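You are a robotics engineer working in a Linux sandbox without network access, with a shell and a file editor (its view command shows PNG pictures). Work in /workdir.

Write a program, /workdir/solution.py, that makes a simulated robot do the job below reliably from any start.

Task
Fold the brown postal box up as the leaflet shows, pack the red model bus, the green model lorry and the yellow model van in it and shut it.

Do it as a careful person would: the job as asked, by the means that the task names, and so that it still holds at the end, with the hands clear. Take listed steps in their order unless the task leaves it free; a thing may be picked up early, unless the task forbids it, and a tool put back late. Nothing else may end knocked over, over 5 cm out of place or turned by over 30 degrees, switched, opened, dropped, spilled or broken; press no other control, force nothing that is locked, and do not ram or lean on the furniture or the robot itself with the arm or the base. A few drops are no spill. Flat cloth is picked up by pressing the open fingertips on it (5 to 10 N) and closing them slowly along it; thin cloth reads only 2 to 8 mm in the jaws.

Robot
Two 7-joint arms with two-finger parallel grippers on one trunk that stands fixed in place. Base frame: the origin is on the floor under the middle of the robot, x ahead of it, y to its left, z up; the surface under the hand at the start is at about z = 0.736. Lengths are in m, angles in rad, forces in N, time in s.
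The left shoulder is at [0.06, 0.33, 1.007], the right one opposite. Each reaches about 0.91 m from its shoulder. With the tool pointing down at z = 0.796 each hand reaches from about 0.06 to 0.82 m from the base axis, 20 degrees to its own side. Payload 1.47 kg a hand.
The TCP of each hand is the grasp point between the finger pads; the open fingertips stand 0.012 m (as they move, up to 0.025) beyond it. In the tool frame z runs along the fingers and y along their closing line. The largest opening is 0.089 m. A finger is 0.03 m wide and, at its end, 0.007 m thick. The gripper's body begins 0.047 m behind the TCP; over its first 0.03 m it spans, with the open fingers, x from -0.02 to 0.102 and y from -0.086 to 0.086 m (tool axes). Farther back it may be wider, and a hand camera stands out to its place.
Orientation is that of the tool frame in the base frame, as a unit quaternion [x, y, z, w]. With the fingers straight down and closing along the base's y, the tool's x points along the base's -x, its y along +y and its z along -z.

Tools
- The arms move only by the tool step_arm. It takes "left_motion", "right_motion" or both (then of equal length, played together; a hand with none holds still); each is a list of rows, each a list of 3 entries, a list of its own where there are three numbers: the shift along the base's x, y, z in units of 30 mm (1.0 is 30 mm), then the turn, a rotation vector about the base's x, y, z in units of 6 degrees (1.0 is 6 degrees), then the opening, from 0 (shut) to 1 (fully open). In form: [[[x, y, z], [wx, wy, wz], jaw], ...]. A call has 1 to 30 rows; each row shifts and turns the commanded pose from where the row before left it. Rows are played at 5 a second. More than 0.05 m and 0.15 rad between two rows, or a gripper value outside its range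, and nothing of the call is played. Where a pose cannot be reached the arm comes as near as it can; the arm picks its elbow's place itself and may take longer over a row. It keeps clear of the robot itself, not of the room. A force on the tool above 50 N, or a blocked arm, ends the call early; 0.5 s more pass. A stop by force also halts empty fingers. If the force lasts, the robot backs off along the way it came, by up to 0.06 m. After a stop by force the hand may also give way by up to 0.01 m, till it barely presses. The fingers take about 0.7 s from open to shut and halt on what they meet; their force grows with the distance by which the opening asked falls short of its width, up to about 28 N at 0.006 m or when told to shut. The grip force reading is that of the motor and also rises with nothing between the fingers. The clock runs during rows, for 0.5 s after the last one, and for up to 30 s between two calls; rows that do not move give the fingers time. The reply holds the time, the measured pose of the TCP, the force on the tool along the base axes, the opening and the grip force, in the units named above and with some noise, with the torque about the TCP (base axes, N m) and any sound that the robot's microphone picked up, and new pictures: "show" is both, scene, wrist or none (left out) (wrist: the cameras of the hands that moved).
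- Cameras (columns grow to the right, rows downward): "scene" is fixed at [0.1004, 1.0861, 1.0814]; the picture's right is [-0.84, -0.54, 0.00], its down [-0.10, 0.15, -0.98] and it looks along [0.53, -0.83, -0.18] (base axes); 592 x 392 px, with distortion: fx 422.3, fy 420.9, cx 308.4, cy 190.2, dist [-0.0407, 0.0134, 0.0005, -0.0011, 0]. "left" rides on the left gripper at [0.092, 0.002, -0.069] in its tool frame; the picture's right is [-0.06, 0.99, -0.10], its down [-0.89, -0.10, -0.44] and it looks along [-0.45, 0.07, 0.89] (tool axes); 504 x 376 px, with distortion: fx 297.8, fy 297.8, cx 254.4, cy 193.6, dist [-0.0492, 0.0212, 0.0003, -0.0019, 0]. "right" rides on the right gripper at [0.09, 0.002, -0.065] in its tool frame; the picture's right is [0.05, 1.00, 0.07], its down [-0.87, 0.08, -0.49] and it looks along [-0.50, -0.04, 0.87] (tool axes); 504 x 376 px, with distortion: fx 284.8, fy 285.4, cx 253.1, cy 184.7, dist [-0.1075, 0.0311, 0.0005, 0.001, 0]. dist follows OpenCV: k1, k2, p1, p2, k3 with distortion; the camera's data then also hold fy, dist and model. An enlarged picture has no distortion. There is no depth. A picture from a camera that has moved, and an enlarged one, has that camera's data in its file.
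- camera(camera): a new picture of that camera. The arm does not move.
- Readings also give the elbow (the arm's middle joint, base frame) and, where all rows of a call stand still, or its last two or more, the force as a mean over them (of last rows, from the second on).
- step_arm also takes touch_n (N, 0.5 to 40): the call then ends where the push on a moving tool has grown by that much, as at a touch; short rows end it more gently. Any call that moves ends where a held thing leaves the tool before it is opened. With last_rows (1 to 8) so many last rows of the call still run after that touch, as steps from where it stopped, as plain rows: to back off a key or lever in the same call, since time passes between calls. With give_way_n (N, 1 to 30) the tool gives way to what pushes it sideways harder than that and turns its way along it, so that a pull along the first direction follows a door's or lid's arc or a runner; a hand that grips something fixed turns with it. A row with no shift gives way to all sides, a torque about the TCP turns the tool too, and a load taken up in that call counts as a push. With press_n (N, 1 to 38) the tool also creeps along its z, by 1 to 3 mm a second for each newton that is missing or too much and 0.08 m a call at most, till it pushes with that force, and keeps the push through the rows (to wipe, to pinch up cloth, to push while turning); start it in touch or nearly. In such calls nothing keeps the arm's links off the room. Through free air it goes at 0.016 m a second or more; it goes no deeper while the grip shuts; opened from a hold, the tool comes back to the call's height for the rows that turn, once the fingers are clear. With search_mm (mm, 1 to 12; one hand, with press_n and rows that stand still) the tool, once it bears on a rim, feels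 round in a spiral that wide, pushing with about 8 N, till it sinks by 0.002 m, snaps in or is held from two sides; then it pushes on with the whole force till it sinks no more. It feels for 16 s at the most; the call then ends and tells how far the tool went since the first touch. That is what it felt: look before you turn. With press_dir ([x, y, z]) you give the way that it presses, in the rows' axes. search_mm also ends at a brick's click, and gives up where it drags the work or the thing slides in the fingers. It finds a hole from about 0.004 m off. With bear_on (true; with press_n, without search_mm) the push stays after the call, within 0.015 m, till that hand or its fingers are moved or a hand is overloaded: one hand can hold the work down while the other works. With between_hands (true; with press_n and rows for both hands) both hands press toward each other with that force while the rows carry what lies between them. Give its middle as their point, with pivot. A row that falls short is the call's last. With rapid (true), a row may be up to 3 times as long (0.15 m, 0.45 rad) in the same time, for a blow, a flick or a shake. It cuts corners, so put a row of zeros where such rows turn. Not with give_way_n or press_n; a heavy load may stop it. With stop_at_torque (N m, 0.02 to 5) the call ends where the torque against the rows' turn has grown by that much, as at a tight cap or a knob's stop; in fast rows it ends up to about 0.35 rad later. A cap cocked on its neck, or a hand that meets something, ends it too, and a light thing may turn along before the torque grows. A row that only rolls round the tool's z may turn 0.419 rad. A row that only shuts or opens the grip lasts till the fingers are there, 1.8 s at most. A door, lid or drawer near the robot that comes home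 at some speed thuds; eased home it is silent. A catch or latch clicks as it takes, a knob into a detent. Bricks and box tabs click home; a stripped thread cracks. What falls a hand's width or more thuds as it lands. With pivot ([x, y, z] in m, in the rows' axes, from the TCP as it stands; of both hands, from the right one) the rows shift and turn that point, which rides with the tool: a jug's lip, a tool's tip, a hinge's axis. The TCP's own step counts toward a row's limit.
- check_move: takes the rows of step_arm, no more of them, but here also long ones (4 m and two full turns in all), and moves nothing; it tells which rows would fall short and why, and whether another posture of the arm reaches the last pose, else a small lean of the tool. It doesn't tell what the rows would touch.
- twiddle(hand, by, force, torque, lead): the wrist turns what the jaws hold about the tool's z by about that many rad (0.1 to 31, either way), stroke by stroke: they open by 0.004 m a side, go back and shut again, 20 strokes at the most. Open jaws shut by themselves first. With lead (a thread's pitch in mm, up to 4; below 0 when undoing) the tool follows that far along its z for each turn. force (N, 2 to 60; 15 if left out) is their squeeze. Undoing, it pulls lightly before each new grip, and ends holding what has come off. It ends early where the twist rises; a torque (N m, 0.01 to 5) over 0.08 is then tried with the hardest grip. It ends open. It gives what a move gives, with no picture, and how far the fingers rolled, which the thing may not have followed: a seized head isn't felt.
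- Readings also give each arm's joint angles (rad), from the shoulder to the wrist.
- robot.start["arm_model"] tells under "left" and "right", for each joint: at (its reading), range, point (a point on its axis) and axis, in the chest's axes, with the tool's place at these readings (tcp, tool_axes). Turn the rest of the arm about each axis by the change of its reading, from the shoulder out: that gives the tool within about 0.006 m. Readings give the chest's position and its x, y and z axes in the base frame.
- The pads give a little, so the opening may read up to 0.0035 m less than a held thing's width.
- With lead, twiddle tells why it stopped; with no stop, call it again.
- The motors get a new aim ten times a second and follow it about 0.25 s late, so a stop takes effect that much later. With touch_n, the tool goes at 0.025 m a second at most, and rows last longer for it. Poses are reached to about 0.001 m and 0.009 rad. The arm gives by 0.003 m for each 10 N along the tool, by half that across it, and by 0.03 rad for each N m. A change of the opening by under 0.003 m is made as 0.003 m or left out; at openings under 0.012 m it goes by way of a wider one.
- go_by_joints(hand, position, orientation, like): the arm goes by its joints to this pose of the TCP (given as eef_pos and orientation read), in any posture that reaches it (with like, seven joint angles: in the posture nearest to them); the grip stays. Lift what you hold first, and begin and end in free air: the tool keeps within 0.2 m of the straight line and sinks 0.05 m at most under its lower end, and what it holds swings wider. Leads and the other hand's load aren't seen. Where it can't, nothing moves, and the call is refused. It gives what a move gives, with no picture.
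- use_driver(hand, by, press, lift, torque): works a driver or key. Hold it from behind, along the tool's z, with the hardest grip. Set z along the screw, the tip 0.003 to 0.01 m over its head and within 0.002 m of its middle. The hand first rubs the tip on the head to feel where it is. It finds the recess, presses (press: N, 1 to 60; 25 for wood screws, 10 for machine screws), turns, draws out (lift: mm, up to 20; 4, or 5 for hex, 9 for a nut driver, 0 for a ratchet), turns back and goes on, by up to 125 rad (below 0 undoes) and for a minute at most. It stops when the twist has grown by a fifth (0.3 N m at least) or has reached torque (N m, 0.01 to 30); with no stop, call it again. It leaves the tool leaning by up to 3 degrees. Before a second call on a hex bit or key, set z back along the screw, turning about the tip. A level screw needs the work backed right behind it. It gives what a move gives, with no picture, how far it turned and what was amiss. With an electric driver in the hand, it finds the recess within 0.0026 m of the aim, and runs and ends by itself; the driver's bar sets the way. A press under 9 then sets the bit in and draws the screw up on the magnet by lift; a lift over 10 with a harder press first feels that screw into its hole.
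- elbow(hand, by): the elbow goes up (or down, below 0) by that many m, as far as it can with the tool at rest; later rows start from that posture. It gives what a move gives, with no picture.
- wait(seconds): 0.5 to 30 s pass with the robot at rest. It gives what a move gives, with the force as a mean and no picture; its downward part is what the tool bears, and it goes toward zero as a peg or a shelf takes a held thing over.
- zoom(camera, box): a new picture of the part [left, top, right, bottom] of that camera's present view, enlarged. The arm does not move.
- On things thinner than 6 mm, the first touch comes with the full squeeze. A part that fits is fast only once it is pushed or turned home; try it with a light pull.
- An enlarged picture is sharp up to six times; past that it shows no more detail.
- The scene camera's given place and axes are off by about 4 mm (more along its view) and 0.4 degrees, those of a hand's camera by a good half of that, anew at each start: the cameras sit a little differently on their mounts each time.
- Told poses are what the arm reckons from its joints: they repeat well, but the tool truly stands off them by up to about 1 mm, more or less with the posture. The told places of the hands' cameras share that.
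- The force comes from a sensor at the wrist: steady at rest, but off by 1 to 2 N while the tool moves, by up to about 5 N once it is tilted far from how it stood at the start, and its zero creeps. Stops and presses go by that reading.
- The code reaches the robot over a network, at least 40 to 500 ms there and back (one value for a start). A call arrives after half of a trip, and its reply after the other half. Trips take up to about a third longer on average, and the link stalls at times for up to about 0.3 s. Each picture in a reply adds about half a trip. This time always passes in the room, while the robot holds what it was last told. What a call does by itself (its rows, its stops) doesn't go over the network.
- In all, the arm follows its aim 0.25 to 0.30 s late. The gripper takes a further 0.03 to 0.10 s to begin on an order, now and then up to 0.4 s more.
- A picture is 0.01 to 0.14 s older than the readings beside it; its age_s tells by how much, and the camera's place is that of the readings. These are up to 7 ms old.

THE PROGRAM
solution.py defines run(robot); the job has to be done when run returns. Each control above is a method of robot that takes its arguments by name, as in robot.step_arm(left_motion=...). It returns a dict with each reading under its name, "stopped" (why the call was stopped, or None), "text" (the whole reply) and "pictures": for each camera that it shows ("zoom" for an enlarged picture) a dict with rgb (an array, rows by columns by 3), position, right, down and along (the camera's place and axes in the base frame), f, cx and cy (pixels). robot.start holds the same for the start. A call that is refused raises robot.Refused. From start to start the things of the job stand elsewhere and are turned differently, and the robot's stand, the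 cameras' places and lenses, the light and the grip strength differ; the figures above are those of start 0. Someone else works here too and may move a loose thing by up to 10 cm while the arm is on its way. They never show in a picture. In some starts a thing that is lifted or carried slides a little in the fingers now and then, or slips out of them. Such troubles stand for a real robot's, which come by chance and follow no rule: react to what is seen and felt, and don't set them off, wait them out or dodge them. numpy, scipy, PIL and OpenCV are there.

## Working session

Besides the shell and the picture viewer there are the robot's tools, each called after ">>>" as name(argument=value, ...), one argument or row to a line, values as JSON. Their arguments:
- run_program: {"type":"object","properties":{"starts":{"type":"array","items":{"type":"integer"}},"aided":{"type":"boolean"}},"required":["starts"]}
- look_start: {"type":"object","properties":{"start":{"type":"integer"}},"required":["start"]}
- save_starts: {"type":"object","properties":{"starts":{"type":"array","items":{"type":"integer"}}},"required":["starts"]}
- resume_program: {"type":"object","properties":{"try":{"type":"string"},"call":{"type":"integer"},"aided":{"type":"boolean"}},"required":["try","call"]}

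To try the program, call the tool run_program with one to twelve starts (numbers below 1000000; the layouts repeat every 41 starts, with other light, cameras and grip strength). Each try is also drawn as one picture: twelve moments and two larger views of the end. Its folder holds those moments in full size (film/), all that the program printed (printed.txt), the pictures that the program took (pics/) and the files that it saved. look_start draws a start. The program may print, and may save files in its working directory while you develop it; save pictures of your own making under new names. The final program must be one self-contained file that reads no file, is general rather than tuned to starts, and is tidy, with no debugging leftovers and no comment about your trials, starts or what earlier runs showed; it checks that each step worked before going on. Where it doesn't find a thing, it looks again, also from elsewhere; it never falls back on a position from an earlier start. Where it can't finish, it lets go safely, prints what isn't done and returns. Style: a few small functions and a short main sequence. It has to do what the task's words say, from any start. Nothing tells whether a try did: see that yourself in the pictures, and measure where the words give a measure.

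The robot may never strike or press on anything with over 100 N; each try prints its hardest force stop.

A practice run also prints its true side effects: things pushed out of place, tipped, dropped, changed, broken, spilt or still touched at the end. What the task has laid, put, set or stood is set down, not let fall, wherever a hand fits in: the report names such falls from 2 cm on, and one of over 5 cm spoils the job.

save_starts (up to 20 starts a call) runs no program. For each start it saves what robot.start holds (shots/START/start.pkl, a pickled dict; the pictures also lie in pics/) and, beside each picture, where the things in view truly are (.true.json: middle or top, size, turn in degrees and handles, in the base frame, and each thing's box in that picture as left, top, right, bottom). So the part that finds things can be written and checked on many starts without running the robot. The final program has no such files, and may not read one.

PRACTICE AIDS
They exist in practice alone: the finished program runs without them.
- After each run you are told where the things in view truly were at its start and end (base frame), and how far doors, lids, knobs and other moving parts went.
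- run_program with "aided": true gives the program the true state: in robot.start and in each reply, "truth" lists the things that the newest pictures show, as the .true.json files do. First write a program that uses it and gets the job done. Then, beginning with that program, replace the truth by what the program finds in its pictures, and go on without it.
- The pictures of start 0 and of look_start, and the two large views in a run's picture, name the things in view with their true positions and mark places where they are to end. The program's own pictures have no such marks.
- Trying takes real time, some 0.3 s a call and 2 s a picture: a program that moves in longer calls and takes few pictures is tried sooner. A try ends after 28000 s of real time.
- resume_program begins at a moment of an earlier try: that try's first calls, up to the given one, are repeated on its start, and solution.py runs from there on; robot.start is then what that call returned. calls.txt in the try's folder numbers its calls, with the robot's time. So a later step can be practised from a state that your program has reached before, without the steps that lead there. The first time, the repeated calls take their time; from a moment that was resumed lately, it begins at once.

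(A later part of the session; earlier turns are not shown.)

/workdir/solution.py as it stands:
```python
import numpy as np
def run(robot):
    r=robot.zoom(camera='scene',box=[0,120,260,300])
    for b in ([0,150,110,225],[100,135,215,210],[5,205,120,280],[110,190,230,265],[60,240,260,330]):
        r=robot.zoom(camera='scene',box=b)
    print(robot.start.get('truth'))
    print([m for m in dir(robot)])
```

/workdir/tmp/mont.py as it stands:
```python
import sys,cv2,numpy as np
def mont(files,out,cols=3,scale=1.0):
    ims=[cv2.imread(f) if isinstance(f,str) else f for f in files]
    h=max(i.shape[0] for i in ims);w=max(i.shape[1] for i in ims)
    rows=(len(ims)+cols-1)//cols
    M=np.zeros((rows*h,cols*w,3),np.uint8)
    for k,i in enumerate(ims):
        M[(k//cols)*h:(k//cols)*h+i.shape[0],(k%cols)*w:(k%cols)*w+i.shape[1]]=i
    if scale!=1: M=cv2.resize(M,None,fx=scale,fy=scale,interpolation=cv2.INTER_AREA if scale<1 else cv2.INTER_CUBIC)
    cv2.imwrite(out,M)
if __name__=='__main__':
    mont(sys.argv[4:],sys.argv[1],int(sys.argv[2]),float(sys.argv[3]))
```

>>> run_program(
  starts=[8],
  aided=true,
)

```text
start 8: the program ran to its end; ended at 1 s after 6 calls; force stops 0; side effects: none; picture: runs/003_start8/film.png
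truly, at the start (base frame, m): brown postal box middle [0.414, 0.157, 0.747], turned -83.0 degrees; red model bus middle [0.522, -0.08, 0.765], turned 102.0 degrees; brown postal box inside top [0.416, 0.157, 0.748], turned -83.0 degrees; green model lorry middle [0.45, -0.09, 0.766], turned 39.0 degrees; yellow model van middle [0.38, -0.109, 0.765], turned 108.0 degrees; brown postal box left side middle [0.401, 0.269, 0.747], turned to -0.0 degrees (shut 90.0, open 0.0); brown postal box back wall middle [0.511, 0.169, 0.747], turned to -0.0 degrees (shut 90.0, open 0.0); brown postal box front wall middle [0.317, 0.146, 0.747], turned to -0.0 degrees (shut 90.0, open 0.0); brown postal box left back ear middle [0.497, 0.28, 0.747], turned to 0.0 degrees (shut 90.0, open 0.0); brown postal box left front ear middle [0.304, 0.257, 0.747], turned to -0.0 degrees (shut 90.0, open 0.0); brown postal box right side middle [0.427, 0.046, 0.747], turned to -0.0 degrees (shut 90.0, open 0.0); brown postal box wall top middle [0.289, 0.142, 0.747], turned to -0.0 degrees (shut 90.0, open 0.0); brown postal box right back ear middle [0.523, 0.057, 0.747], turned to 0.0 degrees (shut 90.0, open 0.0); brown postal box inner wall middle [0.26, 0.139, 0.747], turned to -0.0 degrees (shut 90.0, open 0.0); brown postal box right front ear middle [0.33, 0.035, 0.747], turned to -0.0 degrees (shut 90.0, open 0.0); brown postal box lid middle [0.602, 0.179, 0.747], turned to 0.0 degrees (shut 90.0, open 0.0)
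truly, at the end (base frame, m): brown postal box middle [0.414, 0.157, 0.747], turned -83.0 degrees; red model bus middle [0.522, -0.08, 0.765], turned 102.0 degrees; brown postal box inside top [0.416, 0.157, 0.748], turned -83.0 degrees; green model lorry middle [0.45, -0.09, 0.766], turned 39.0 degrees; yellow model van middle [0.38, -0.109, 0.765], turned 108.0 degrees; brown postal box left side middle [0.401, 0.269, 0.747], turned to -0.0 degrees (shut 90.0, open 0.0); brown postal box back wall middle [0.511, 0.169, 0.747], turned to -0.0 degrees (shut 90.0, open 0.0); brown postal box front wall middle [0.317, 0.146, 0.747], turned to -0.0 degrees (shut 90.0, open 0.0); brown postal box left back ear middle [0.497, 0.28, 0.747], turned to 0.0 degrees (shut 90.0, open 0.0); brown postal box left front ear middle [0.304, 0.257, 0.747], turned to -0.0 degrees (shut 90.0, open 0.0); brown postal box right side middle [0.427, 0.046, 0.747], turned to -0.0 degrees (shut 90.0, open 0.0); brown postal box wall top middle [0.289, 0.142, 0.747], turned to -0.0 degrees (shut 90.0, open 0.0); brown postal box right back ear middle [0.523, 0.057, 0.747], turned to 0.0 degrees (shut 90.0, open 0.0); brown postal box inner wall middle [0.26, 0.139, 0.747], turned to -0.0 degrees (shut 90.0, open 0.0); brown postal box right front ear middle [0.33, 0.035, 0.747], turned to -0.0 degrees (shut 90.0, open 0.0); brown postal box lid middle [0.602, 0.179, 0.747], turned to 0.0 degrees (shut 90.0, open 0.0)
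truly, parts that move: brown postal box left side turns from 90 (shut) to 0 (open) degrees: -0 at the start, -0 to -0 on the way, -0 at the end; brown postal box back wall turns from 90 (shut) to 0 (open) degrees: -0 at the start, -0 to -0 on the way, -0 at the end; brown postal box front wall turns from 90 (shut) to 0 (open) degrees: -0 at the start, -0 to -0 on the way, -0 at the end; brown postal box left back ear turns from 90 (shut) to 0 (open) degrees: 0 at the start, 0 to 0 on the way, 0 at the end; brown postal box left front ear turns from 90 (shut) to 0 (open) degrees: -0 at the start, -0 to -0 on the way, -0 at the end; brown postal box right side turns from 90 (shut) to 0 (open) degrees: -0 at the start, -0 to -0 on the way, -0 at the end; brown postal box wall top turns from 90 (shut) to 0 (open) degrees: -0 at the start, -0 to -0 on the way, -0 at the end; brown postal box right back ear turns from 90 (shut) to 0 (open) degrees: 0 at the start, 0 to 0 on the way, 0 at the end
ves': 'turns', 'axis': [0.12, -0.99, 0.0], 'pivot': [0.485, 0.166, 0.747], 'now': -0.0, 'shut_open': [90.0, 0.0]}, {'name': 'brown postal box front wall', 'centre': [0.317, 0.146, 0.747], 'moves': 'turns', 'axis': [-0.12, 0.99, 0.0], 'pivot': [0.343, 0.149, 0.747], 'now': -0.0, 'shut_open': [90.0, 0.0]}, {'name': 'brown postal box left back ear', 'centre': [0.497, 0.28, 0.747], 'handles': [[0.52, 0.272, 0.747]], 'moves': 'turns', 'axis': [0.12, -0.99, 0.0], 'pivot': [0.468, 0.277, 0.747], 'now': 0.0, 'shut_open': [90.0, 0.0]}, {'name': 'brown postal box left front ear', 'centre': [0.304, 0.257, 0.747], 'handles': [[0.283, 0.244, 0.747]], 'moves': 'turns', 'axis': [-0.12, 0.99, 0.0], 'pivot': [0.333, 0.261, 0.747], 'now': -0.0, 'shut_open': [90.0, 0.0]}, {'name': 'brown postal box right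 side', 'centre': [0.427, 0.046, 0.747], 'moves': 'turns', 'axis': [-0.99, -0.12, 0.0], 'pivot': [0.424, 0.071, 0.747], 'now': -0.0, 'shut_open': [90.0, 0.0]}, {'name': 'brown postal box wall top', 'centre': [0.289, 0.142, 0.747], 'moves': 'turns', 'axis': [-0.12, 0.99, 0.0], 'pivot': [0.292, 0.143, 0.747], 'now': -0.0, 'shut_open': [90.0, 0.0]}, {'name': 'brown postal box right back ear', 'centre': [0.523, 0.057, 0.747], 'handles': [[0.545, 0.064, 0.747]], 'moves': 'turns', 'axis': [0.12, -0.99, 0.0], 'pivot': [0.495, 0.053, 0.747], 'now': 0.0, 'shut_open': [90.0, 0.0]}, {'name': 'brown postal box inner wall', 'centre': [0.26, 0.139, 0.747], 'handles': [[0.243, 0.137, 0.747]], 'moves': 'turns', 'axis': [-0.12, 0.99, 0.0], 'pivot': [0.285, 0.142, 0.747], 'now': -0.0, 'shut_open': [90.0, 0.0]}, {'name': 'brown postal box right front ear', 'centre': [0.33, 0.035, 0.747], 'handles': [[0.307, 0.036, 0.747]], 'moves': 'turns', 'axis': [-0.12, 0.99, 0.0], 'pivot': [0.359, 0.037, 0.747], 'now': -0.0, 'shut_open': [90.0, 0.0]}, {'name': 'brown postal box lid', 'centre': [0.602, 0.179, 0.747], 'moves': 'turns', 'axis': [0.12, -0.99, 0.0], 'pivot': [0.536, 0.172, 0.747], 'now': 0.0, 'shut_open': [90.0, 0.0]}]
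['Refused', '__class__', '__copy__', '__deepcopy__', '__delattr__', '__dict__', '__dir__', '__doc__', '__eq__', '__firstlineno__', '__format__', '__ge__', '__getattr__', '__getattribute__', '__getstate__', '__gt__', '__hash__', '__init__', '__init_subclass__', '__le__', '__lt__', '__module__', '__ne__', '__new__', '__reduce__', '__reduce_ex__', '__repr__', '__setattr__', '__sizeof__', '__static_attributes__', '__str__', '__subclasshook__', '__weakref__', '_answer', '_n', 'start']
```

```bash
cd /workdir && ls -R runs/003_start8 | head -50; cat runs/003_start8/calls.txt; python3 -c "
import cv2,glob
for f in sorted(glob.glob('runs/003_start8/pics/*.png')): print(f,cv2.imread(f).shape)"
```

```text
runs/003_start8:
calls.txt
film
film.png
pics
printed.txt
solution.py

runs/003_start8/film:
00_0s.png
01_0s.png
02_0s.png
03_0s.png
04_0s.png
05_0s.png
06_1s.png
07_1s.png
08_1s.png
09_1s.png
10_1s.png
11_1s.png

runs/003_start8/pics:
000_left.json
000_left.png
000_right.json
000_right.png
000_scene.json
000_scene.png
001_zoom.json
001_zoom.png
002_zoom.json
002_zoom.png
003_zoom.json
003_zoom.png
004_zoom.json
004_zoom.png
005_zoom.json
005_zoom.png
006_zoom.json
006_zoom.png
1 0.1 s zoom
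2 0.3 s zoom
3 0.6 s zoom
4 0.8 s zoom
5 1.0 s zoom
6 1.3 s zoom
runs/003_start8/pics/000_left.png (376, 504, 3)
runs/003_start8/pics/000_right.png (376, 504, 3)
runs/003_start8/pics/000_scene.png (392, 592, 3)
runs/003_start8/pics/001_zoom.png (393, 592, 3)
runs/003_start8/pics/002_zoom.png (393, 592, 3)
runs/003_start8/pics/003_zoom.png (393, 592, 3)
runs/003_start8/pics/004_zoom.png (393, 592, 3)
runs/003_start8/pics/005_zoom.png (393, 592, 3)
runs/003_start8/pics/006_zoom.png (393, 592, 3)
```

```bash
cd /workdir && python3 tmp/mont.py tmp/a.png 2 1.5 runs/003_start8/pics/00{2,3,4,5}_zoom.png; cat runs/003_start8/pics/002_zoom.json
```

```text
{"position": [-0.0923, 1.049, 1.1765], "right": [-0.753, -0.658, 0.0], "down": [-0.1906, 0.2182, -0.9571], "along": [0.6298, -0.7207, -0.2897], "f": 2646.2, "cx": 1484.6, "cy": 260.4, "age_s": 0.012}
```

View /workdir/tmp/a.png

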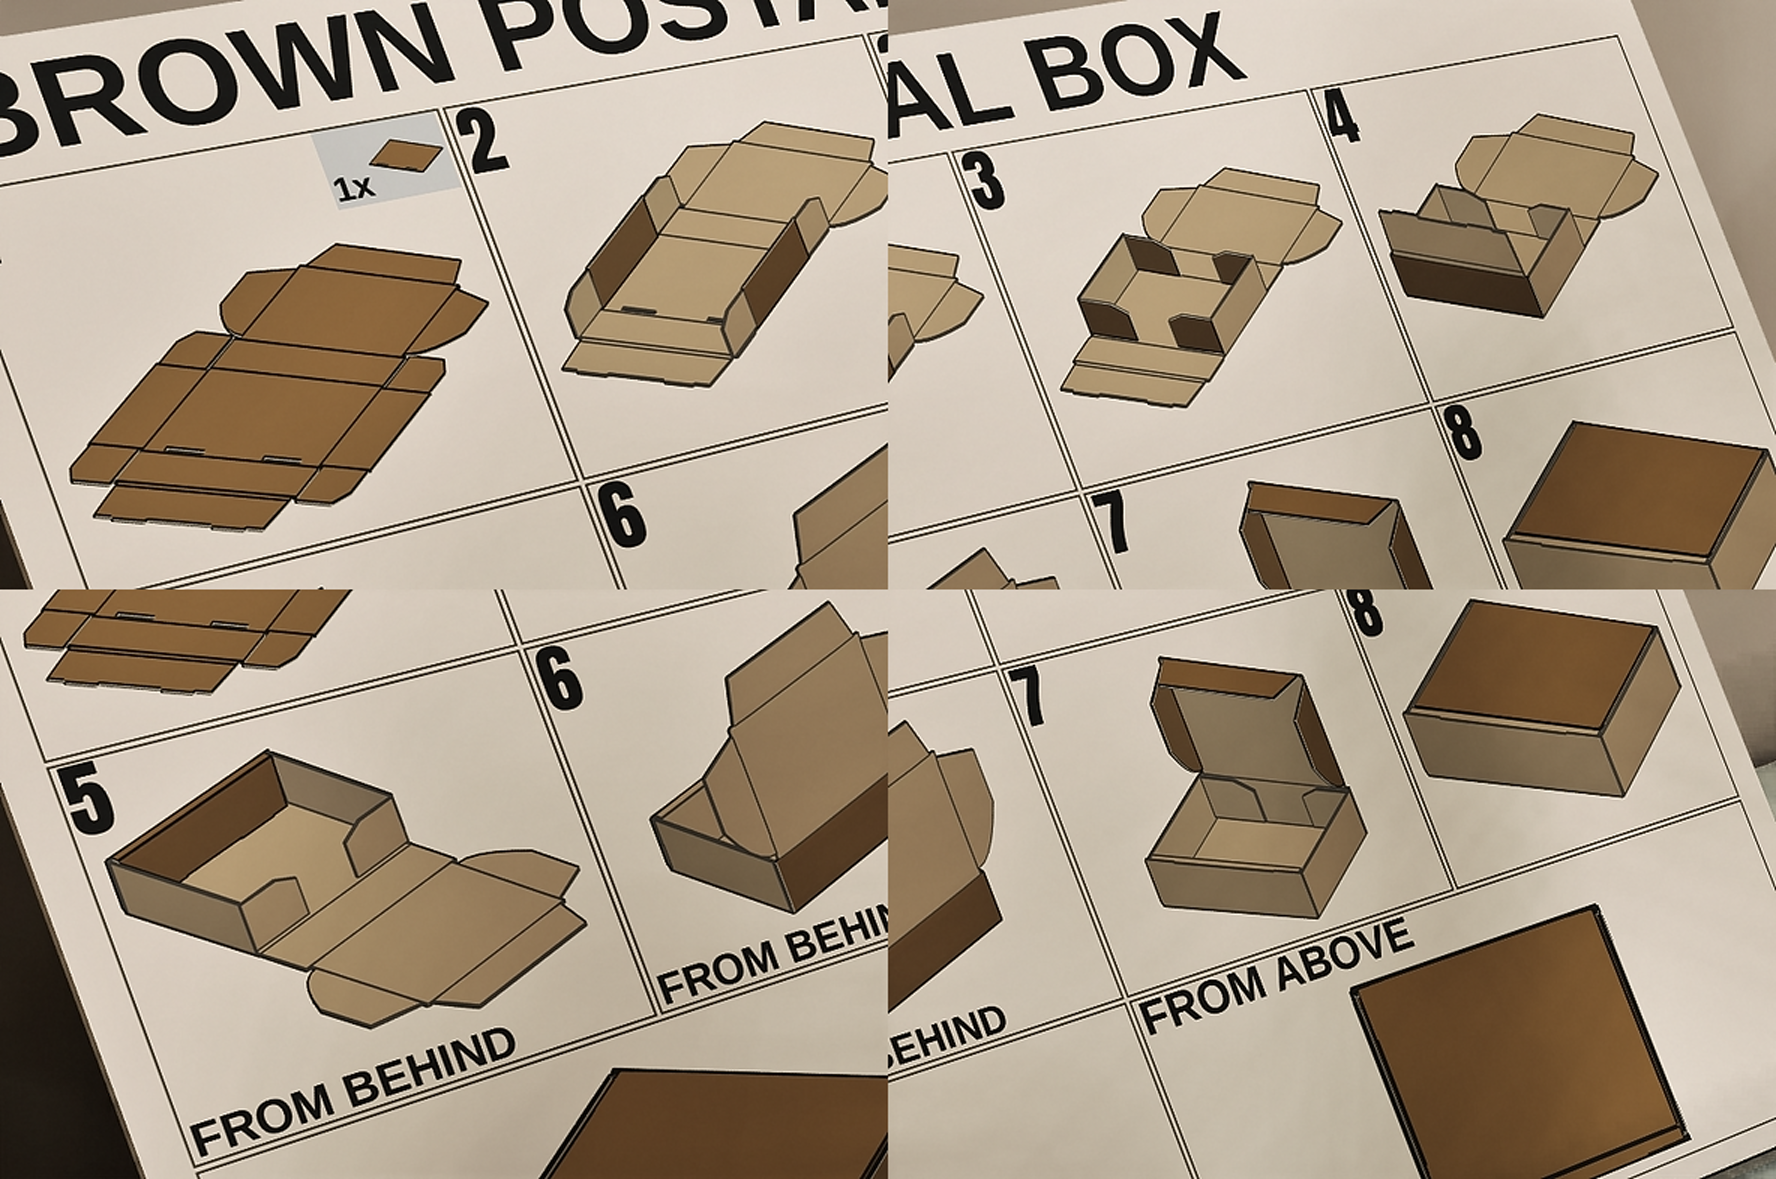

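View /workdir/runs/003_start8/film.png

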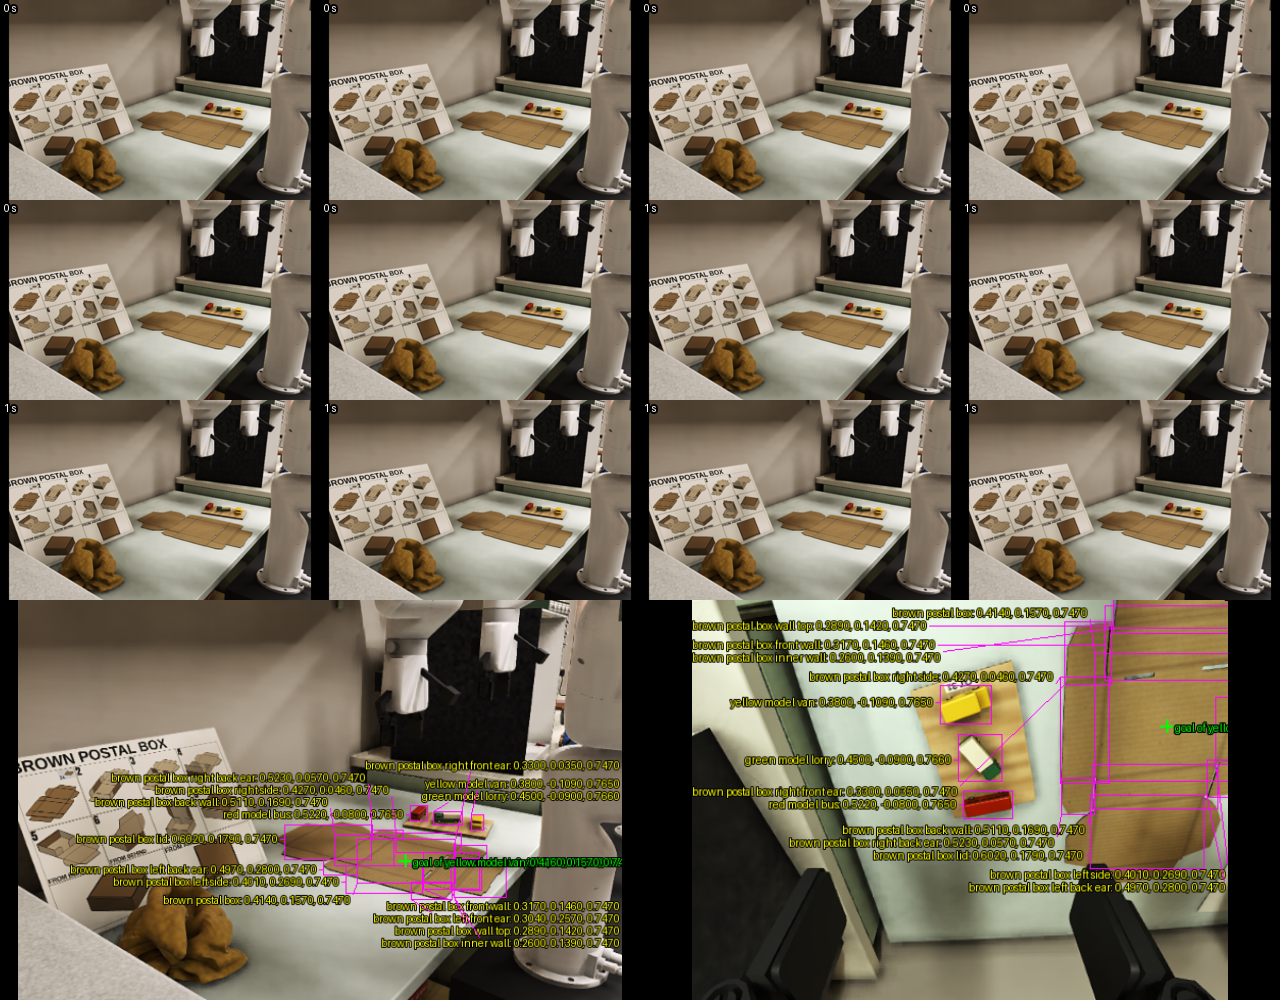

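```bash
cd /workdir && which gcc g++ clang cc; pip list 2>/dev/null | head -40; python3 - <<'E'
import json,pickle,numpy as np,collections
acc=collections.defaultdict(list)
for s in range(40):
    T={}
    for c in ['scene','left','right']:
        for t in json.load(open(f'shots/{s}/pics/000_{c}.true.json'))['things']: T[t['name']]=t
    P='brown postal box'
    c=np.array(T[P]['centre'])
    line=[np.array(T[P+' '+n]['centre']) for n in ['inner wall','wall top','front wall','back wall','lid','lid flap'] if P+' '+n in T]
    d=line[-1]-line[0]; a=np.arctan2(d[1],d[0])
    R=np.array([[np.cos(a),np.sin(a),0],[-np.sin(a),np.cos(a),0],[0,0,1]])
    for n,t in T.items():
        if n.startswith(P+' ') and 'centre' in t:
            acc[n[17:],'c'].append(R@(t['centre']-c)); acc[n[17:],'p'].append(R@(t['pivot']-c)); acc[n[17:],'a'].append(R@(t['axis'])/1000)
            if 'handles' in t: acc[n[17:],'h'].append(R@(t['handles'][0]-c))
        if 'top' in t: acc['inside','t'].append(R@(t['top']-c))
        if 'model' in n: acc[n,'size'].append(t['size'])
for k in sorted(acc): print(k,len(acc[k]),np.round(np.mean(acc[k],0)*1000,1),np.round(np.std(acc[k],0)*1000,1))
for k in acc:
    if k[1]=='size': print(k,np.min(acc[k],0),np.max(acc[k],0))
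E
```

```text
('back wall', 'a') 38 [ 0. -1.  0.] [0. 0. 0.]
('back wall', 'c') 38 [97.3  0.   0. ] [0.4 0.4 0. ]
('back wall', 'p') 38 [71.6 -0.1  0. ] [0.5 0.3 0. ]
('front wall', 'a') 39 [-0.  1.  0.] [0. 0. 0.]
('front wall', 'c') 39 [-97.4  -0.    0. ] [0.4 0.4 0. ]
('front wall', 'p') 39 [-71.6  -0.    0. ] [0.4 0.4 0. ]
('green model lorry', 'size') 39 [67.6 24.9 21.8] [3.5 1.3 1.2]
('inner wall', 'a') 28 [-0.  1.  0.] [0. 0. 0.]
('inner wall', 'c') 28 [-1.547e+02 -1.000e-01  0.000e+00] [0.5 0.4 0. ]
('inner wall', 'h') 28 [-1.717e+02 -1.000e-01  0.000e+00] [0.4 0.3 0. ]
('inner wall', 'p') 28 [-1.295e+02 -1.000e-01  0.000e+00] [0.5 0.5 0. ]
('inside', 't') 40 [ 1.6 -0.1  1.4] [0.5 0.4 0.5]
('left back ear', 'a') 32 [ 0. -1.  0.] [0. 0. 0.]
('left back ear', 'c') 32 [ 96.6 112.    0. ] [0.4 0.3 0. ]
('left back ear', 'h') 32 [118.6 101.8   0. ] [0.4 0.3 0. ]
('left back ear', 'p') 32 [ 68.2 112.7   0. ] [0.5 0.4 0. ]
('left front ear', 'a') 36 [-0.  1.  0.] [0. 0. 0.]
('left front ear', 'c') 36 [-97.6 111.8   0. ] [0.4 0.5 0. ]
('left front ear', 'h') 36 [-120.2  101.8    0. ] [0.4 0.5 0. ]
('left front ear', 'p') 36 [-68.2 112.7   0. ] [0.5 0.4 0. ]
('left lid wing', 'a') 11 [1. 0. 0.] [0. 0. 0.]
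('left lid wing', 'c') 11 [192.3 101.5   0. ] [0.5 0.5 0. ]
('left lid wing', 'h') 11 [204.3 117.1   0. ] [0.5 0.3 0. ]
('left lid wing', 'p') 11 [189.2  82.    0. ] [0.4 0.4 0. ]
('left side', 'a') 39 [1. 0. 0.] [0. 0. 0.]
('left side', 'c') 39 [-1.000e-01  1.122e+02  0.000e+00] [0.5 0.4 0. ]
('left side', 'p') 39 [-0.  86.5  0. ] [0.4 0.4 0. ]
('lid', 'a') 16 [ 0. -1.  0.] [0. 0. 0.]
('lid', 'c') 16 [1.891e+02 1.000e-01 0.000e+00] [0.5 0.3 0. ]
('lid', 'p') 16 [122.6  -0.    0. ] [0.5 0.3 0. ]
('lid flap', 'a') 3 [ 0. -1.  0.] [0. 0. 0.]
('lid flap', 'c') 3 [276.7   0.3   0. ] [0.2 0.2 0. ]
('lid flap', 'h') 3 [290.7   0.4   0. ] [0.5 0.5 0. ]
('lid flap', 'p') 3 [255.7   0.4   0. ] [0.3 0.4 0. ]
('model board', 'size') 34 [119.1 191.8   8.9] [5.1 8.3 0.6]
('red model bus', 'size') 40 [72.5 25.1 21.7] [3.5 1.3 1.1]
('right back ear', 'a') 36 [ 0. -1.  0.] [0. 0. 0.]
('right back ear', 'c') 36 [  96.8 -112.     0. ] [0.5 0.4 0. ]
('right back ear', 'h') 36 [ 118.8 -107.7    0. ] [0.5 0.4 0. ]
('right back ear', 'p') 36 [  68.1 -112.7    0. ] [0.5 0.5 0. ]
('right front ear', 'a') 30 [-0.  1.  0.] [0. 0. 0.]
('right front ear', 'c') 30 [ -97.5 -112.     0. ] [0.5 0.5 0. ]
('right front ear', 'h') 30 [-120.2 -107.8    0. ] [0.5 0.5 0. ]
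('right front ear', 'p') 30 [ -68.2 -112.6    0. ] [0.5 0.5 0. ]
('right lid wing', 'a') 13 [-1. -0.  0.] [0. 0. 0.]
('right lid wing', 'c') 13 [ 192.5 -101.     0. ] [0.6 0.4 0. ]
('right lid wing', 'h') 13 [ 204.5 -116.9    0. ] [0.5 0.5 0. ]
('right lid wing', 'p') 13 [189.4 -81.9   0. ] [0.4 0.5 0. ]
('right side', 'a') 40 [-1. -0.  0.] [0. 0. 0.]
('right side', 'c') 40 [   0.  -112.2    0. ] [0.4 0.3 0. ]
('right side', 'p') 40 [ -0.  -86.5   0. ] [0.5 0.4 0. ]
('wall top', 'a') 32 [-0.  1.  0.] [0. 0. 0.]
('wall top', 'c') 32 [-126.1    0.     0. ] [0.4 0.4 0. ]
('wall top', 'p') 32 [-1.225e+02 -1.000e-01  0.000e+00] [0.4 0.4 0. ]
('yellow model van', 'size') 40 [58.2 25.2 22.3] [2.6 1.1 0.9]
('red model bus', 'size') [0.067 0.023 0.02 ] [0.078 0.027 0.024]
('green model lorry', 'size') [0.063 0.023 0.02 ] [0.074 0.027 0.024]
('yellow model van', 'size') [0.054 0.023 0.02 ] [0.062 0.027 0.024]
('model board', 'size') [0.111 0.176 0.008] [0.13  0.204 0.01 ]which: no gcc in (/usr/local/sbin:/usr/local/bin:/usr/sbin:/usr/bin:/sbin:/bin)
which: no g++ in (/usr/local/sbin:/usr/local/bin:/usr/sbin:/usr/bin:/sbin:/bin)
which: no clang in (/usr/local/sbin:/usr/local/bin:/usr/sbin:/usr/bin:/sbin:/bin)
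which: no cc in (/usr/local/sbin:/usr/local/bin:/usr/sbin:/usr/bin:/sbin:/bin)
```

```bash
cd /workdir && mkdir -p dev && cat > dev/lib0.py <<'E'
import json
import numpy as np
import cv2
from scipy.spatial.transform import Rotation as Rot

HANDS = ('left', 'right')
def unit(v):
    v = np.asarray(v, float); return v / np.linalg.norm(v)
def frame(z, x):
    z = unit(z); x = np.asarray(x, float); x = unit(x - z * (x @ z))
    return np.column_stack([x, np.cross(z, x), z])
def rot(axis, deg):
    return Rot.from_rotvec(unit(axis) * np.radians(deg)).as_matrix()
DOWN = frame([0, 0, -1], [-1, 0, 0])

class Bot:
    def __init__(s, robot):
        s.r = robot; s.last = robot.start; s.cmd = {}; s.n = 0
        for h in HANDS:
            s.sync(h, min(1, s.last[h + '_width'] / 0.0888))
    def pos(s, h): return np.array(s.last[h + '_eef_pos'])
    def ori(s, h): return Rot.from_quat(s.last[h + '_orientation']).as_matrix()
    def force(s, h): return np.array(s.last[h + '_ft_force'])
    def sync(s, h, jaw=None):
        s.cmd[h] = (s.pos(h), s.ori(h), s.cmd[h][2] if jaw is None else jaw)
    def play(s, paths, **kw):
        n = max(len(p) for p in paths.values())
        for i in range(0, n, 30):
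            args = {}
            for h, path in paths.items():
                path = list(path) + [path[-1]] * (n - len(path))
                rows = []
                for p, R, j in path[i:i + 30]:
                    p0, R0, _ = s.cmd[h]
                    rows.append([((p - p0) / .03).tolist(), (np.degrees(Rot.from_matrix(R @ R0.T).as_rotvec()) / 6).tolist(), float(np.clip(j, 0, 1))])
                    s.cmd[h] = (np.array(p), R, j)
                args[h + '_motion'] = rows
            k = dict(kw)
            if i + 30 < n: k.pop('show', None)
            s.last = s.r.step_arm(**args, **k); s.n += 1
            if s.last['stopped']:
                print('  stopped:', s.last['stopped'])
                for h in paths: s.sync(h)
                break
        return s.last
    def line(s, a, b, step=.03, turn=7, n=None):
        w = Rot.from_matrix(b[1] @ a[1].T).as_rotvec()
        n = n or max(1, int(np.ceil(max(np.linalg.norm(b[0] - a[0]) / step, np.degrees(np.linalg.norm(w)) / turn))))
        return [(a[0] + (b[0] - a[0]) * t, Rot.from_rotvec(w * t).as_matrix() @ a[1], b[2]) for t in np.arange(1, n + 1) / n]
    def go(s, h, p=None, R=None, jaw=None, step=.03, turn=7, hold=0, **kw):
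        a = s.cmd[h]
        b = (a[0] if p is None else np.array(p, float), a[1] if R is None else R, a[2] if jaw is None else jaw)
        return s.play({h: s.line(a, b, step, turn) + [b] * hold}, **kw)
    def say(s, tag, h):
        L = s.last
        print(s.n, tag, h[0], 'p', np.round(s.pos(h) * 1000, 1), 'err', np.round((s.pos(h) - s.cmd[h][0]) * 1000, 1), 'F', L[h + '_ft_force'], 'w', L[h + '_width'], 'g', L[h + '_gripper_force'])
E
cat > dev/e1.py <<'E'
def run(robot):
    b = Bot(robot)
    # camera of left looks straight down
    Rl = rot([0,1,0], 26) @ DOWN
    b.go('left', [0.60, 0.11, 1.10], Rl, show='wrist'); print(b.last['text']); print(b.last.keys())
    for box in ([130,0,380,186],[130,150,380,336]):
        robot.zoom(camera='left', box=box)
    b.go('right', [0.45, -0.05, 0.90], DOWN)
    b.go('left', [0.40, 0.40, 1.05], DOWN, show='scene')
    cam = b.last['pictures']['scene']
    def zoomat(p, w):
        d = np.array(p) - cam['position']; z = d @ cam['along']
        u = cam['cx'] + cam['f'] * (d @ cam['right']) / z; v = cam['cy'] + cam['f'] * (d @ cam['down']) / z
        robot.zoom(camera='scene', box=[int(u - w), int(v - w * 2 / 3), int(u + w), int(v + w * 2 / 3)])
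    b.go('left', [0.35, 0.50, 0.98], DOWN)
    d = unit((cam['position'] - np.array([0.35, 0.5, 0.98])))
    z = unit(np.array([0,0,-1.]) - d * (d @ [0,0,-1.]))
    R = frame(z, d)
    for j in (1, .5, 0):
        b.go('left', None, R, j, hold=3); b.say('a', 'left')
        zoomat(b.pos('left') - R[:,2]*0.01, 75)
    zoomat(b.pos('left') - R[:,2]*0.08, 170)
    R = R @ rot([0,0,1], -90)
    b.go('left', None, R, 0, hold=3); b.say('a', 'left')
    zoomat(b.pos('left') - R[:,2]*0.01, 75)
    zoomat(b.pos('left') - R[:,2]*0.08, 170)
    print(robot.check_move(left_motion=[[[20,0,0],[0,0,0],0]]))
E
cat dev/lib0.py dev/e1.py > solution.py; cat shots/4/pics/000_scene.json
```

```text
{"position": [0.039, 0.9804, 1.3059], "right": [-0.8198, -0.5726, 0.0], "down": [-0.2388, 0.3419, -0.9089], "along": [0.5205, -0.7451, -0.417], "f": 483.5, "cx": 290.7, "cy": 192.0, "fy": 483.8, "dist": [-0.0359, 0.0231, 0.0005, 0.0001, 0], "model": "radial", "age_s": 0.024}
```

>>> run_program(
  starts=[4],
  aided=true,
)

```text
start 4: the program ran to its end; ended at 25 s after 17 calls; force stops 0; side effects: none; picture: runs/004_start4/film.png
truly, at the start (base frame, m): brown postal box middle [0.47, 0.114, 0.745], turned -87.0 degrees; red model bus middle [0.377, -0.203, 0.763], turned 48.0 degrees; brown postal box inside top [0.471, 0.114, 0.747], turned -87.0 degrees; green model lorry middle [0.431, -0.237, 0.764], turned -119.0 degrees; yellow model van middle [0.509, -0.253, 0.763], turned -168.0 degrees; model board middle [0.449, -0.241, 0.748], turned 50.0 degrees; brown postal box front wall middle [0.373, 0.109, 0.745], turned to -0.0 degrees (shut 90.0, open 0.0); brown postal box wall top middle [0.344, 0.108, 0.745], turned to -0.0 degrees (shut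 90.0, open 0.0); brown postal box inner wall middle [0.315, 0.107, 0.745], turned to -0.0 degrees (shut 90.0, open 0.0); brown postal box right front ear middle [0.377, -0.002, 0.745], turned to -0.0 degrees (shut 90.0, open 0.0); brown postal box right side middle [0.475, 0.002, 0.745], turned to -0.0 degrees (shut 90.0, open 0.0); brown postal box left front ear middle [0.367, 0.221, 0.745], turned to -0.0 degrees (shut 90.0, open 0.0); brown postal box left side middle [0.465, 0.226, 0.745], turned to -0.0 degrees (shut 90.0, open 0.0); brown postal box right back ear middle [0.571, 0.006, 0.745], turned to 0.0 degrees (shut 90.0, open 0.0); brown postal box back wall middle [0.567, 0.118, 0.745], turned to -0.0 degrees (shut 90.0, open 0.0); brown postal box left back ear middle [0.561, 0.23, 0.745], turned to 0.0 degrees (shut 90.0, open 0.0)
truly, at the end (base frame, m): brown postal box middle [0.47, 0.114, 0.745], turned -87.0 degrees; red model bus middle [0.377, -0.203, 0.763], turned 48.0 degrees; brown postal box inside top [0.471, 0.114, 0.747], turned -87.0 degrees; green model lorry middle [0.431, -0.237, 0.764], turned -119.0 degrees; yellow model van middle [0.509, -0.253, 0.763], turned -168.0 degrees; brown postal box right side middle [0.475, 0.002, 0.745], turned to -0.0 degrees (shut 90.0, open 0.0); brown postal box right front ear middle [0.377, -0.002, 0.745], turned to -0.0 degrees (shut 90.0, open 0.0); brown postal box right back ear middle [0.571, 0.006, 0.745], turned to 0.0 degrees (shut 90.0, open 0.0); brown postal box front wall middle [0.373, 0.109, 0.745], turned to -0.0 degrees (shut 90.0, open 0.0); model board middle [0.449, -0.241, 0.748], turned 50.0 degrees; brown postal box wall top middle [0.344, 0.108, 0.745], turned to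 -0.0 degrees (shut 90.0, open 0.0); brown postal box back wall middle [0.567, 0.118, 0.745], turned to -0.0 degrees (shut 90.0, open 0.0); brown postal box inner wall middle [0.315, 0.107, 0.745], turned to -0.0 degrees (shut 90.0, open 0.0); brown postal box right lid wing middle [0.666, 0.021, 0.745], turned to 0.0 degrees (shut 90.0, open 0.0); brown postal box lid middle [0.659, 0.122, 0.745], turned to 0.0 degrees (shut 90.0, open 0.0); small yellow t-shirt middle [0.584, 0.553, 0.774], its own corners (two of the hem, then the upper outer ends) [[0.531, 0.536, 0.745], [0.542, 0.599, 0.745], [0.564, 0.648, 0.745], [0.629, 0.537, 0.745]], the middle of its top edge [0.571, 0.604, 0.777], 21% lying open
truly, parts that move: brown postal box front wall turns from 90 (shut) to 0 (open) degrees: -0 at the start, -0 to -0 on the way, -0 at the end; brown postal box wall top turns from 90 (shut) to 0 (open) degrees: -0 at the start, -0 to -0 on the way, -0 at the end; brown postal box inner wall turns from 90 (shut) to 0 (open) degrees: -0 at the start, -0 to -0 on the way, -0 at the end; brown postal box right front ear turns from 90 (shut) to 0 (open) degrees: -0 at the start, -0 to -0 on the way, -0 at the end; brown postal box right side turns from 90 (shut) to 0 (open) degrees: -0 at the start, -0 to -0 on the way, -0 at the end; brown postal box left front ear turns from 90 (shut) to 0 (open) degrees: -0 at the start, -0 to -0 on the way, -0 at the end; brown postal box left side turns from 90 (shut) to 0 (open) degrees: -0 at the start, -0 to -0 on the way, -0 at the end; brown postal box right back ear turns from 90 (shut) to 0 (open) degrees: 0 at the start, 0 to 0 on the way, 0 at the end
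llow model van', 'centre': [0.509, -0.253, 0.763], 'size': [0.06, 0.026, 0.022], 'yaw': -168.0, 'tilt': 0, 'foot_top_z': [0.752, 0.775]}, {'name': 'brown postal box right side', 'centre': [0.475, 0.002, 0.745], 'moves': 'turns', 'axis': [-1.0, -0.04, 0.0], 'pivot': [0.474, 0.027, 0.745], 'now': -0.0, 'shut_open': [90.0, 0.0]}, {'name': 'brown postal box right front ear', 'centre': [0.377, -0.002, 0.745], 'handles': [[0.354, 0.001, 0.745]], 'moves': 'turns', 'axis': [-0.04, 1.0, 0.0], 'pivot': [0.407, -0.002, 0.745], 'now': -0.0, 'shut_open': [90.0, 0.0]}, {'name': 'brown postal box right back ear', 'centre': [0.571, 0.006, 0.745], 'handles': [[0.593, 0.011, 0.745]], 'moves': 'turns', 'axis': [0.04, -1.0, 0.0], 'pivot': [0.543, 0.004, 0.745], 'now': 0.0, 'shut_open': [90.0, 0.0]}, {'name': 'brown postal box front wall', 'centre': [0.373, 0.109, 0.745], 'moves': 'turns', 'axis': [-0.04, 1.0, 0.0], 'pivot': [0.398, 0.111, 0.745], 'now': -0.0, 'shut_open': [90.0, 0.0]}, {'name': 'model board', 'centre': [0.449, -0.241, 0.748], 'size': [0.127, 0.204, 0.009], 'yaw': 50.0, 'tilt': 0, 'foot_top_z': [0.744, 0.752]}, {'name': 'brown postal box wall top', 'centre': [0.344, 0.108, 0.745], 'moves': 'turns', 'axis': [-0.04, 1.0, 0.0], 'pivot': [0.347, 0.108, 0.745], 'now': -0.0, 'shut_open': [90.0, 0.0]}, {'name': 'brown postal box back wall', 'centre': [0.567, 0.118, 0.745], 'moves': 'turns', 'axis': [0.04, -1.0, 0.0], 'pivot': [0.541, 0.117, 0.745], 'now': -0.0, 'shut_open': [90.0, 0.0]}, {'name': 'brown postal box inner wall', 'centre': [0.315, 0.107, 0.745], 'handles': [[0.298, 0.106, 0.745]], 'moves': 'turns', 'axis': [-0.04, 1.0, 0.0], 'pivot': [0.341, 0.108, 0.745], 'now': -0.0, 'shut_open': [90.0, 0.0]}, {'name': 'brown postal box right lid wing', 'centre': [0.666, 0.021, 0.745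], 'handles': [[0.679, 0.006, 0.745]], 'moves': 'turns', 'axis': [-1.0, -0.04, 0.0], 'pivot': [0.663, 0.04, 0.745], 'now': 0.0, 'shut_open': [90.0, 0.0]}, {'name': 'brown postal box lid', 'centre': [0.659, 0.122, 0.745], 'moves': 'turns', 'axis': [0.04, -1.0, 0.0], 'pivot': [0.592, 0.119, 0.745], 'now': 0.0, 'shut_open': [90.0, 0.0]}, {'name': 'small yellow t-shirt', 'centre': [0.584, 0.553, 0.774], 'corners': [[0.599, 0.478, 0.807], [0.679, 0.557, 0.77], [0.54, 0.648, 0.748], [0.48, 0.518, 0.748]], 'top_z': 0.843, 'own_corners': [[0.531, 0.536, 0.745], [0.542, 0.599, 0.745], [0.564, 0.648, 0.745], [0.629, 0.537, 0.745]], 'lies_open': 0.21, 'neck': [0.571, 0.604, 0.777]}], 'pictures': {}}
```

```bash
cd /workdir; cut -c1-700 runs/004_start4/printed.txt | tail -14; ls runs/004_start4/pics | grep png | tr '\n' ' '; python3 tmp/mont.py tmp/a.png 3 1 $(ls runs/004_start4/pics/*.png | tail -n +4)
```

```text
right_elbow: [0.1521, -0.4559, 1.2601]
left joints allow a turn about the tool's z of: [0.349, -6.109]
the left wrist leant on something, up to 55 N
chest position: [0.0001, -0.0, 1.007]
chest axes: [[1.0, 0.0, -0.0001], [0.0, 1.0, 0.0001], [0.0001, -0.0001, 1.0]]
hardest press of base, trunk or arm so far: 54 N
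stops so far: 1
stopped in row 7 (left hand): the arm was blocked; the commanded pose is now the measured one
dict_keys(['stopped', 'text', 'clock', 'left_eef_pos', 'left_orientation', 'left_ft_force', 'left_moment', 'left_width', 'left_gripper_force', 'left_joint angles', 'left_elbow', 'left hand out of reach, approached as far as the arm can', 'right_eef_pos', 'right_orientation', 'right_ft_force', 'right_moment', 'right_width', 'right_gripper_force', 'right_joint angles', 'right_elbow', "left joints allow a turn about the tool's z of", 'the left wrist leant on something, up to 55 N', 'chest position', 'chest axes', 'hardest press of base, trunk or arm so far', 'stops so far', 'stopped in row 7 (left hand)', 'truth', 'pictures'])
5 a l p [350.  499.6 979.2] err [ 0.  -0.4 -0.8] F [0.0, 0.2, -0.6] w 0.0888 g 0.1
6 a l p [349.9 499.6 979.2] err [-0.1 -0.4 -0.8] F [-0.2, 0.5, -0.6] w 0.0444 g 0.1
7 a l p [349.9 499.6 979.2] err [-0.1 -0.4 -0.8] F [-0.1, 0.5, -0.7] w 0.0 g 22.7
8 a l p [350.2 499.3 978.9] err [ 0.2 -0.7 -1.1] F [-0.4, 0.5, -0.9] w 0.0 g 22.2
{'stopped': None, 'text': 'left hand would fall short: row 1 (row 1: the arm is stretched; short by 0.239 m and 0.0 rad; no clear posture reaches the last pose from here)', 'left hand would fall short': 'row 1 (row 1: the arm is stretched; short by 0.239 m and 0.0 rad; no clear posture reaches the last pose from here)', 'truth': [{'name': 'brown postal box', 'centre': [0.47, 0.114, 0.745], 'size': [0.173, 0.143, 0.003], 'yaw': -87.0, 'tilt': 0, 'foot_top_z': [0.744, 0.747]}, {'name': 'red model bus', 'centre': [0.377, -0.203, 0.763], 'size': [0.074, 0.026, 0.021], 'yaw': 48.0, 'tilt': 0, 'foot_top_z': [0.752, 0.773]}, {'name': 'brown postal box inside', 'top': [0.471, 0.114, 0.747], 'size': 
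000_left.png 000_right.png 000_scene.png 001_left.png 002_zoom.png 003_zoom.png 006_scene.png 009_zoom.png 012_zoom.png 014_zoom.png 015_zoom.png 018_zoom.png 019_zoom.png 
```

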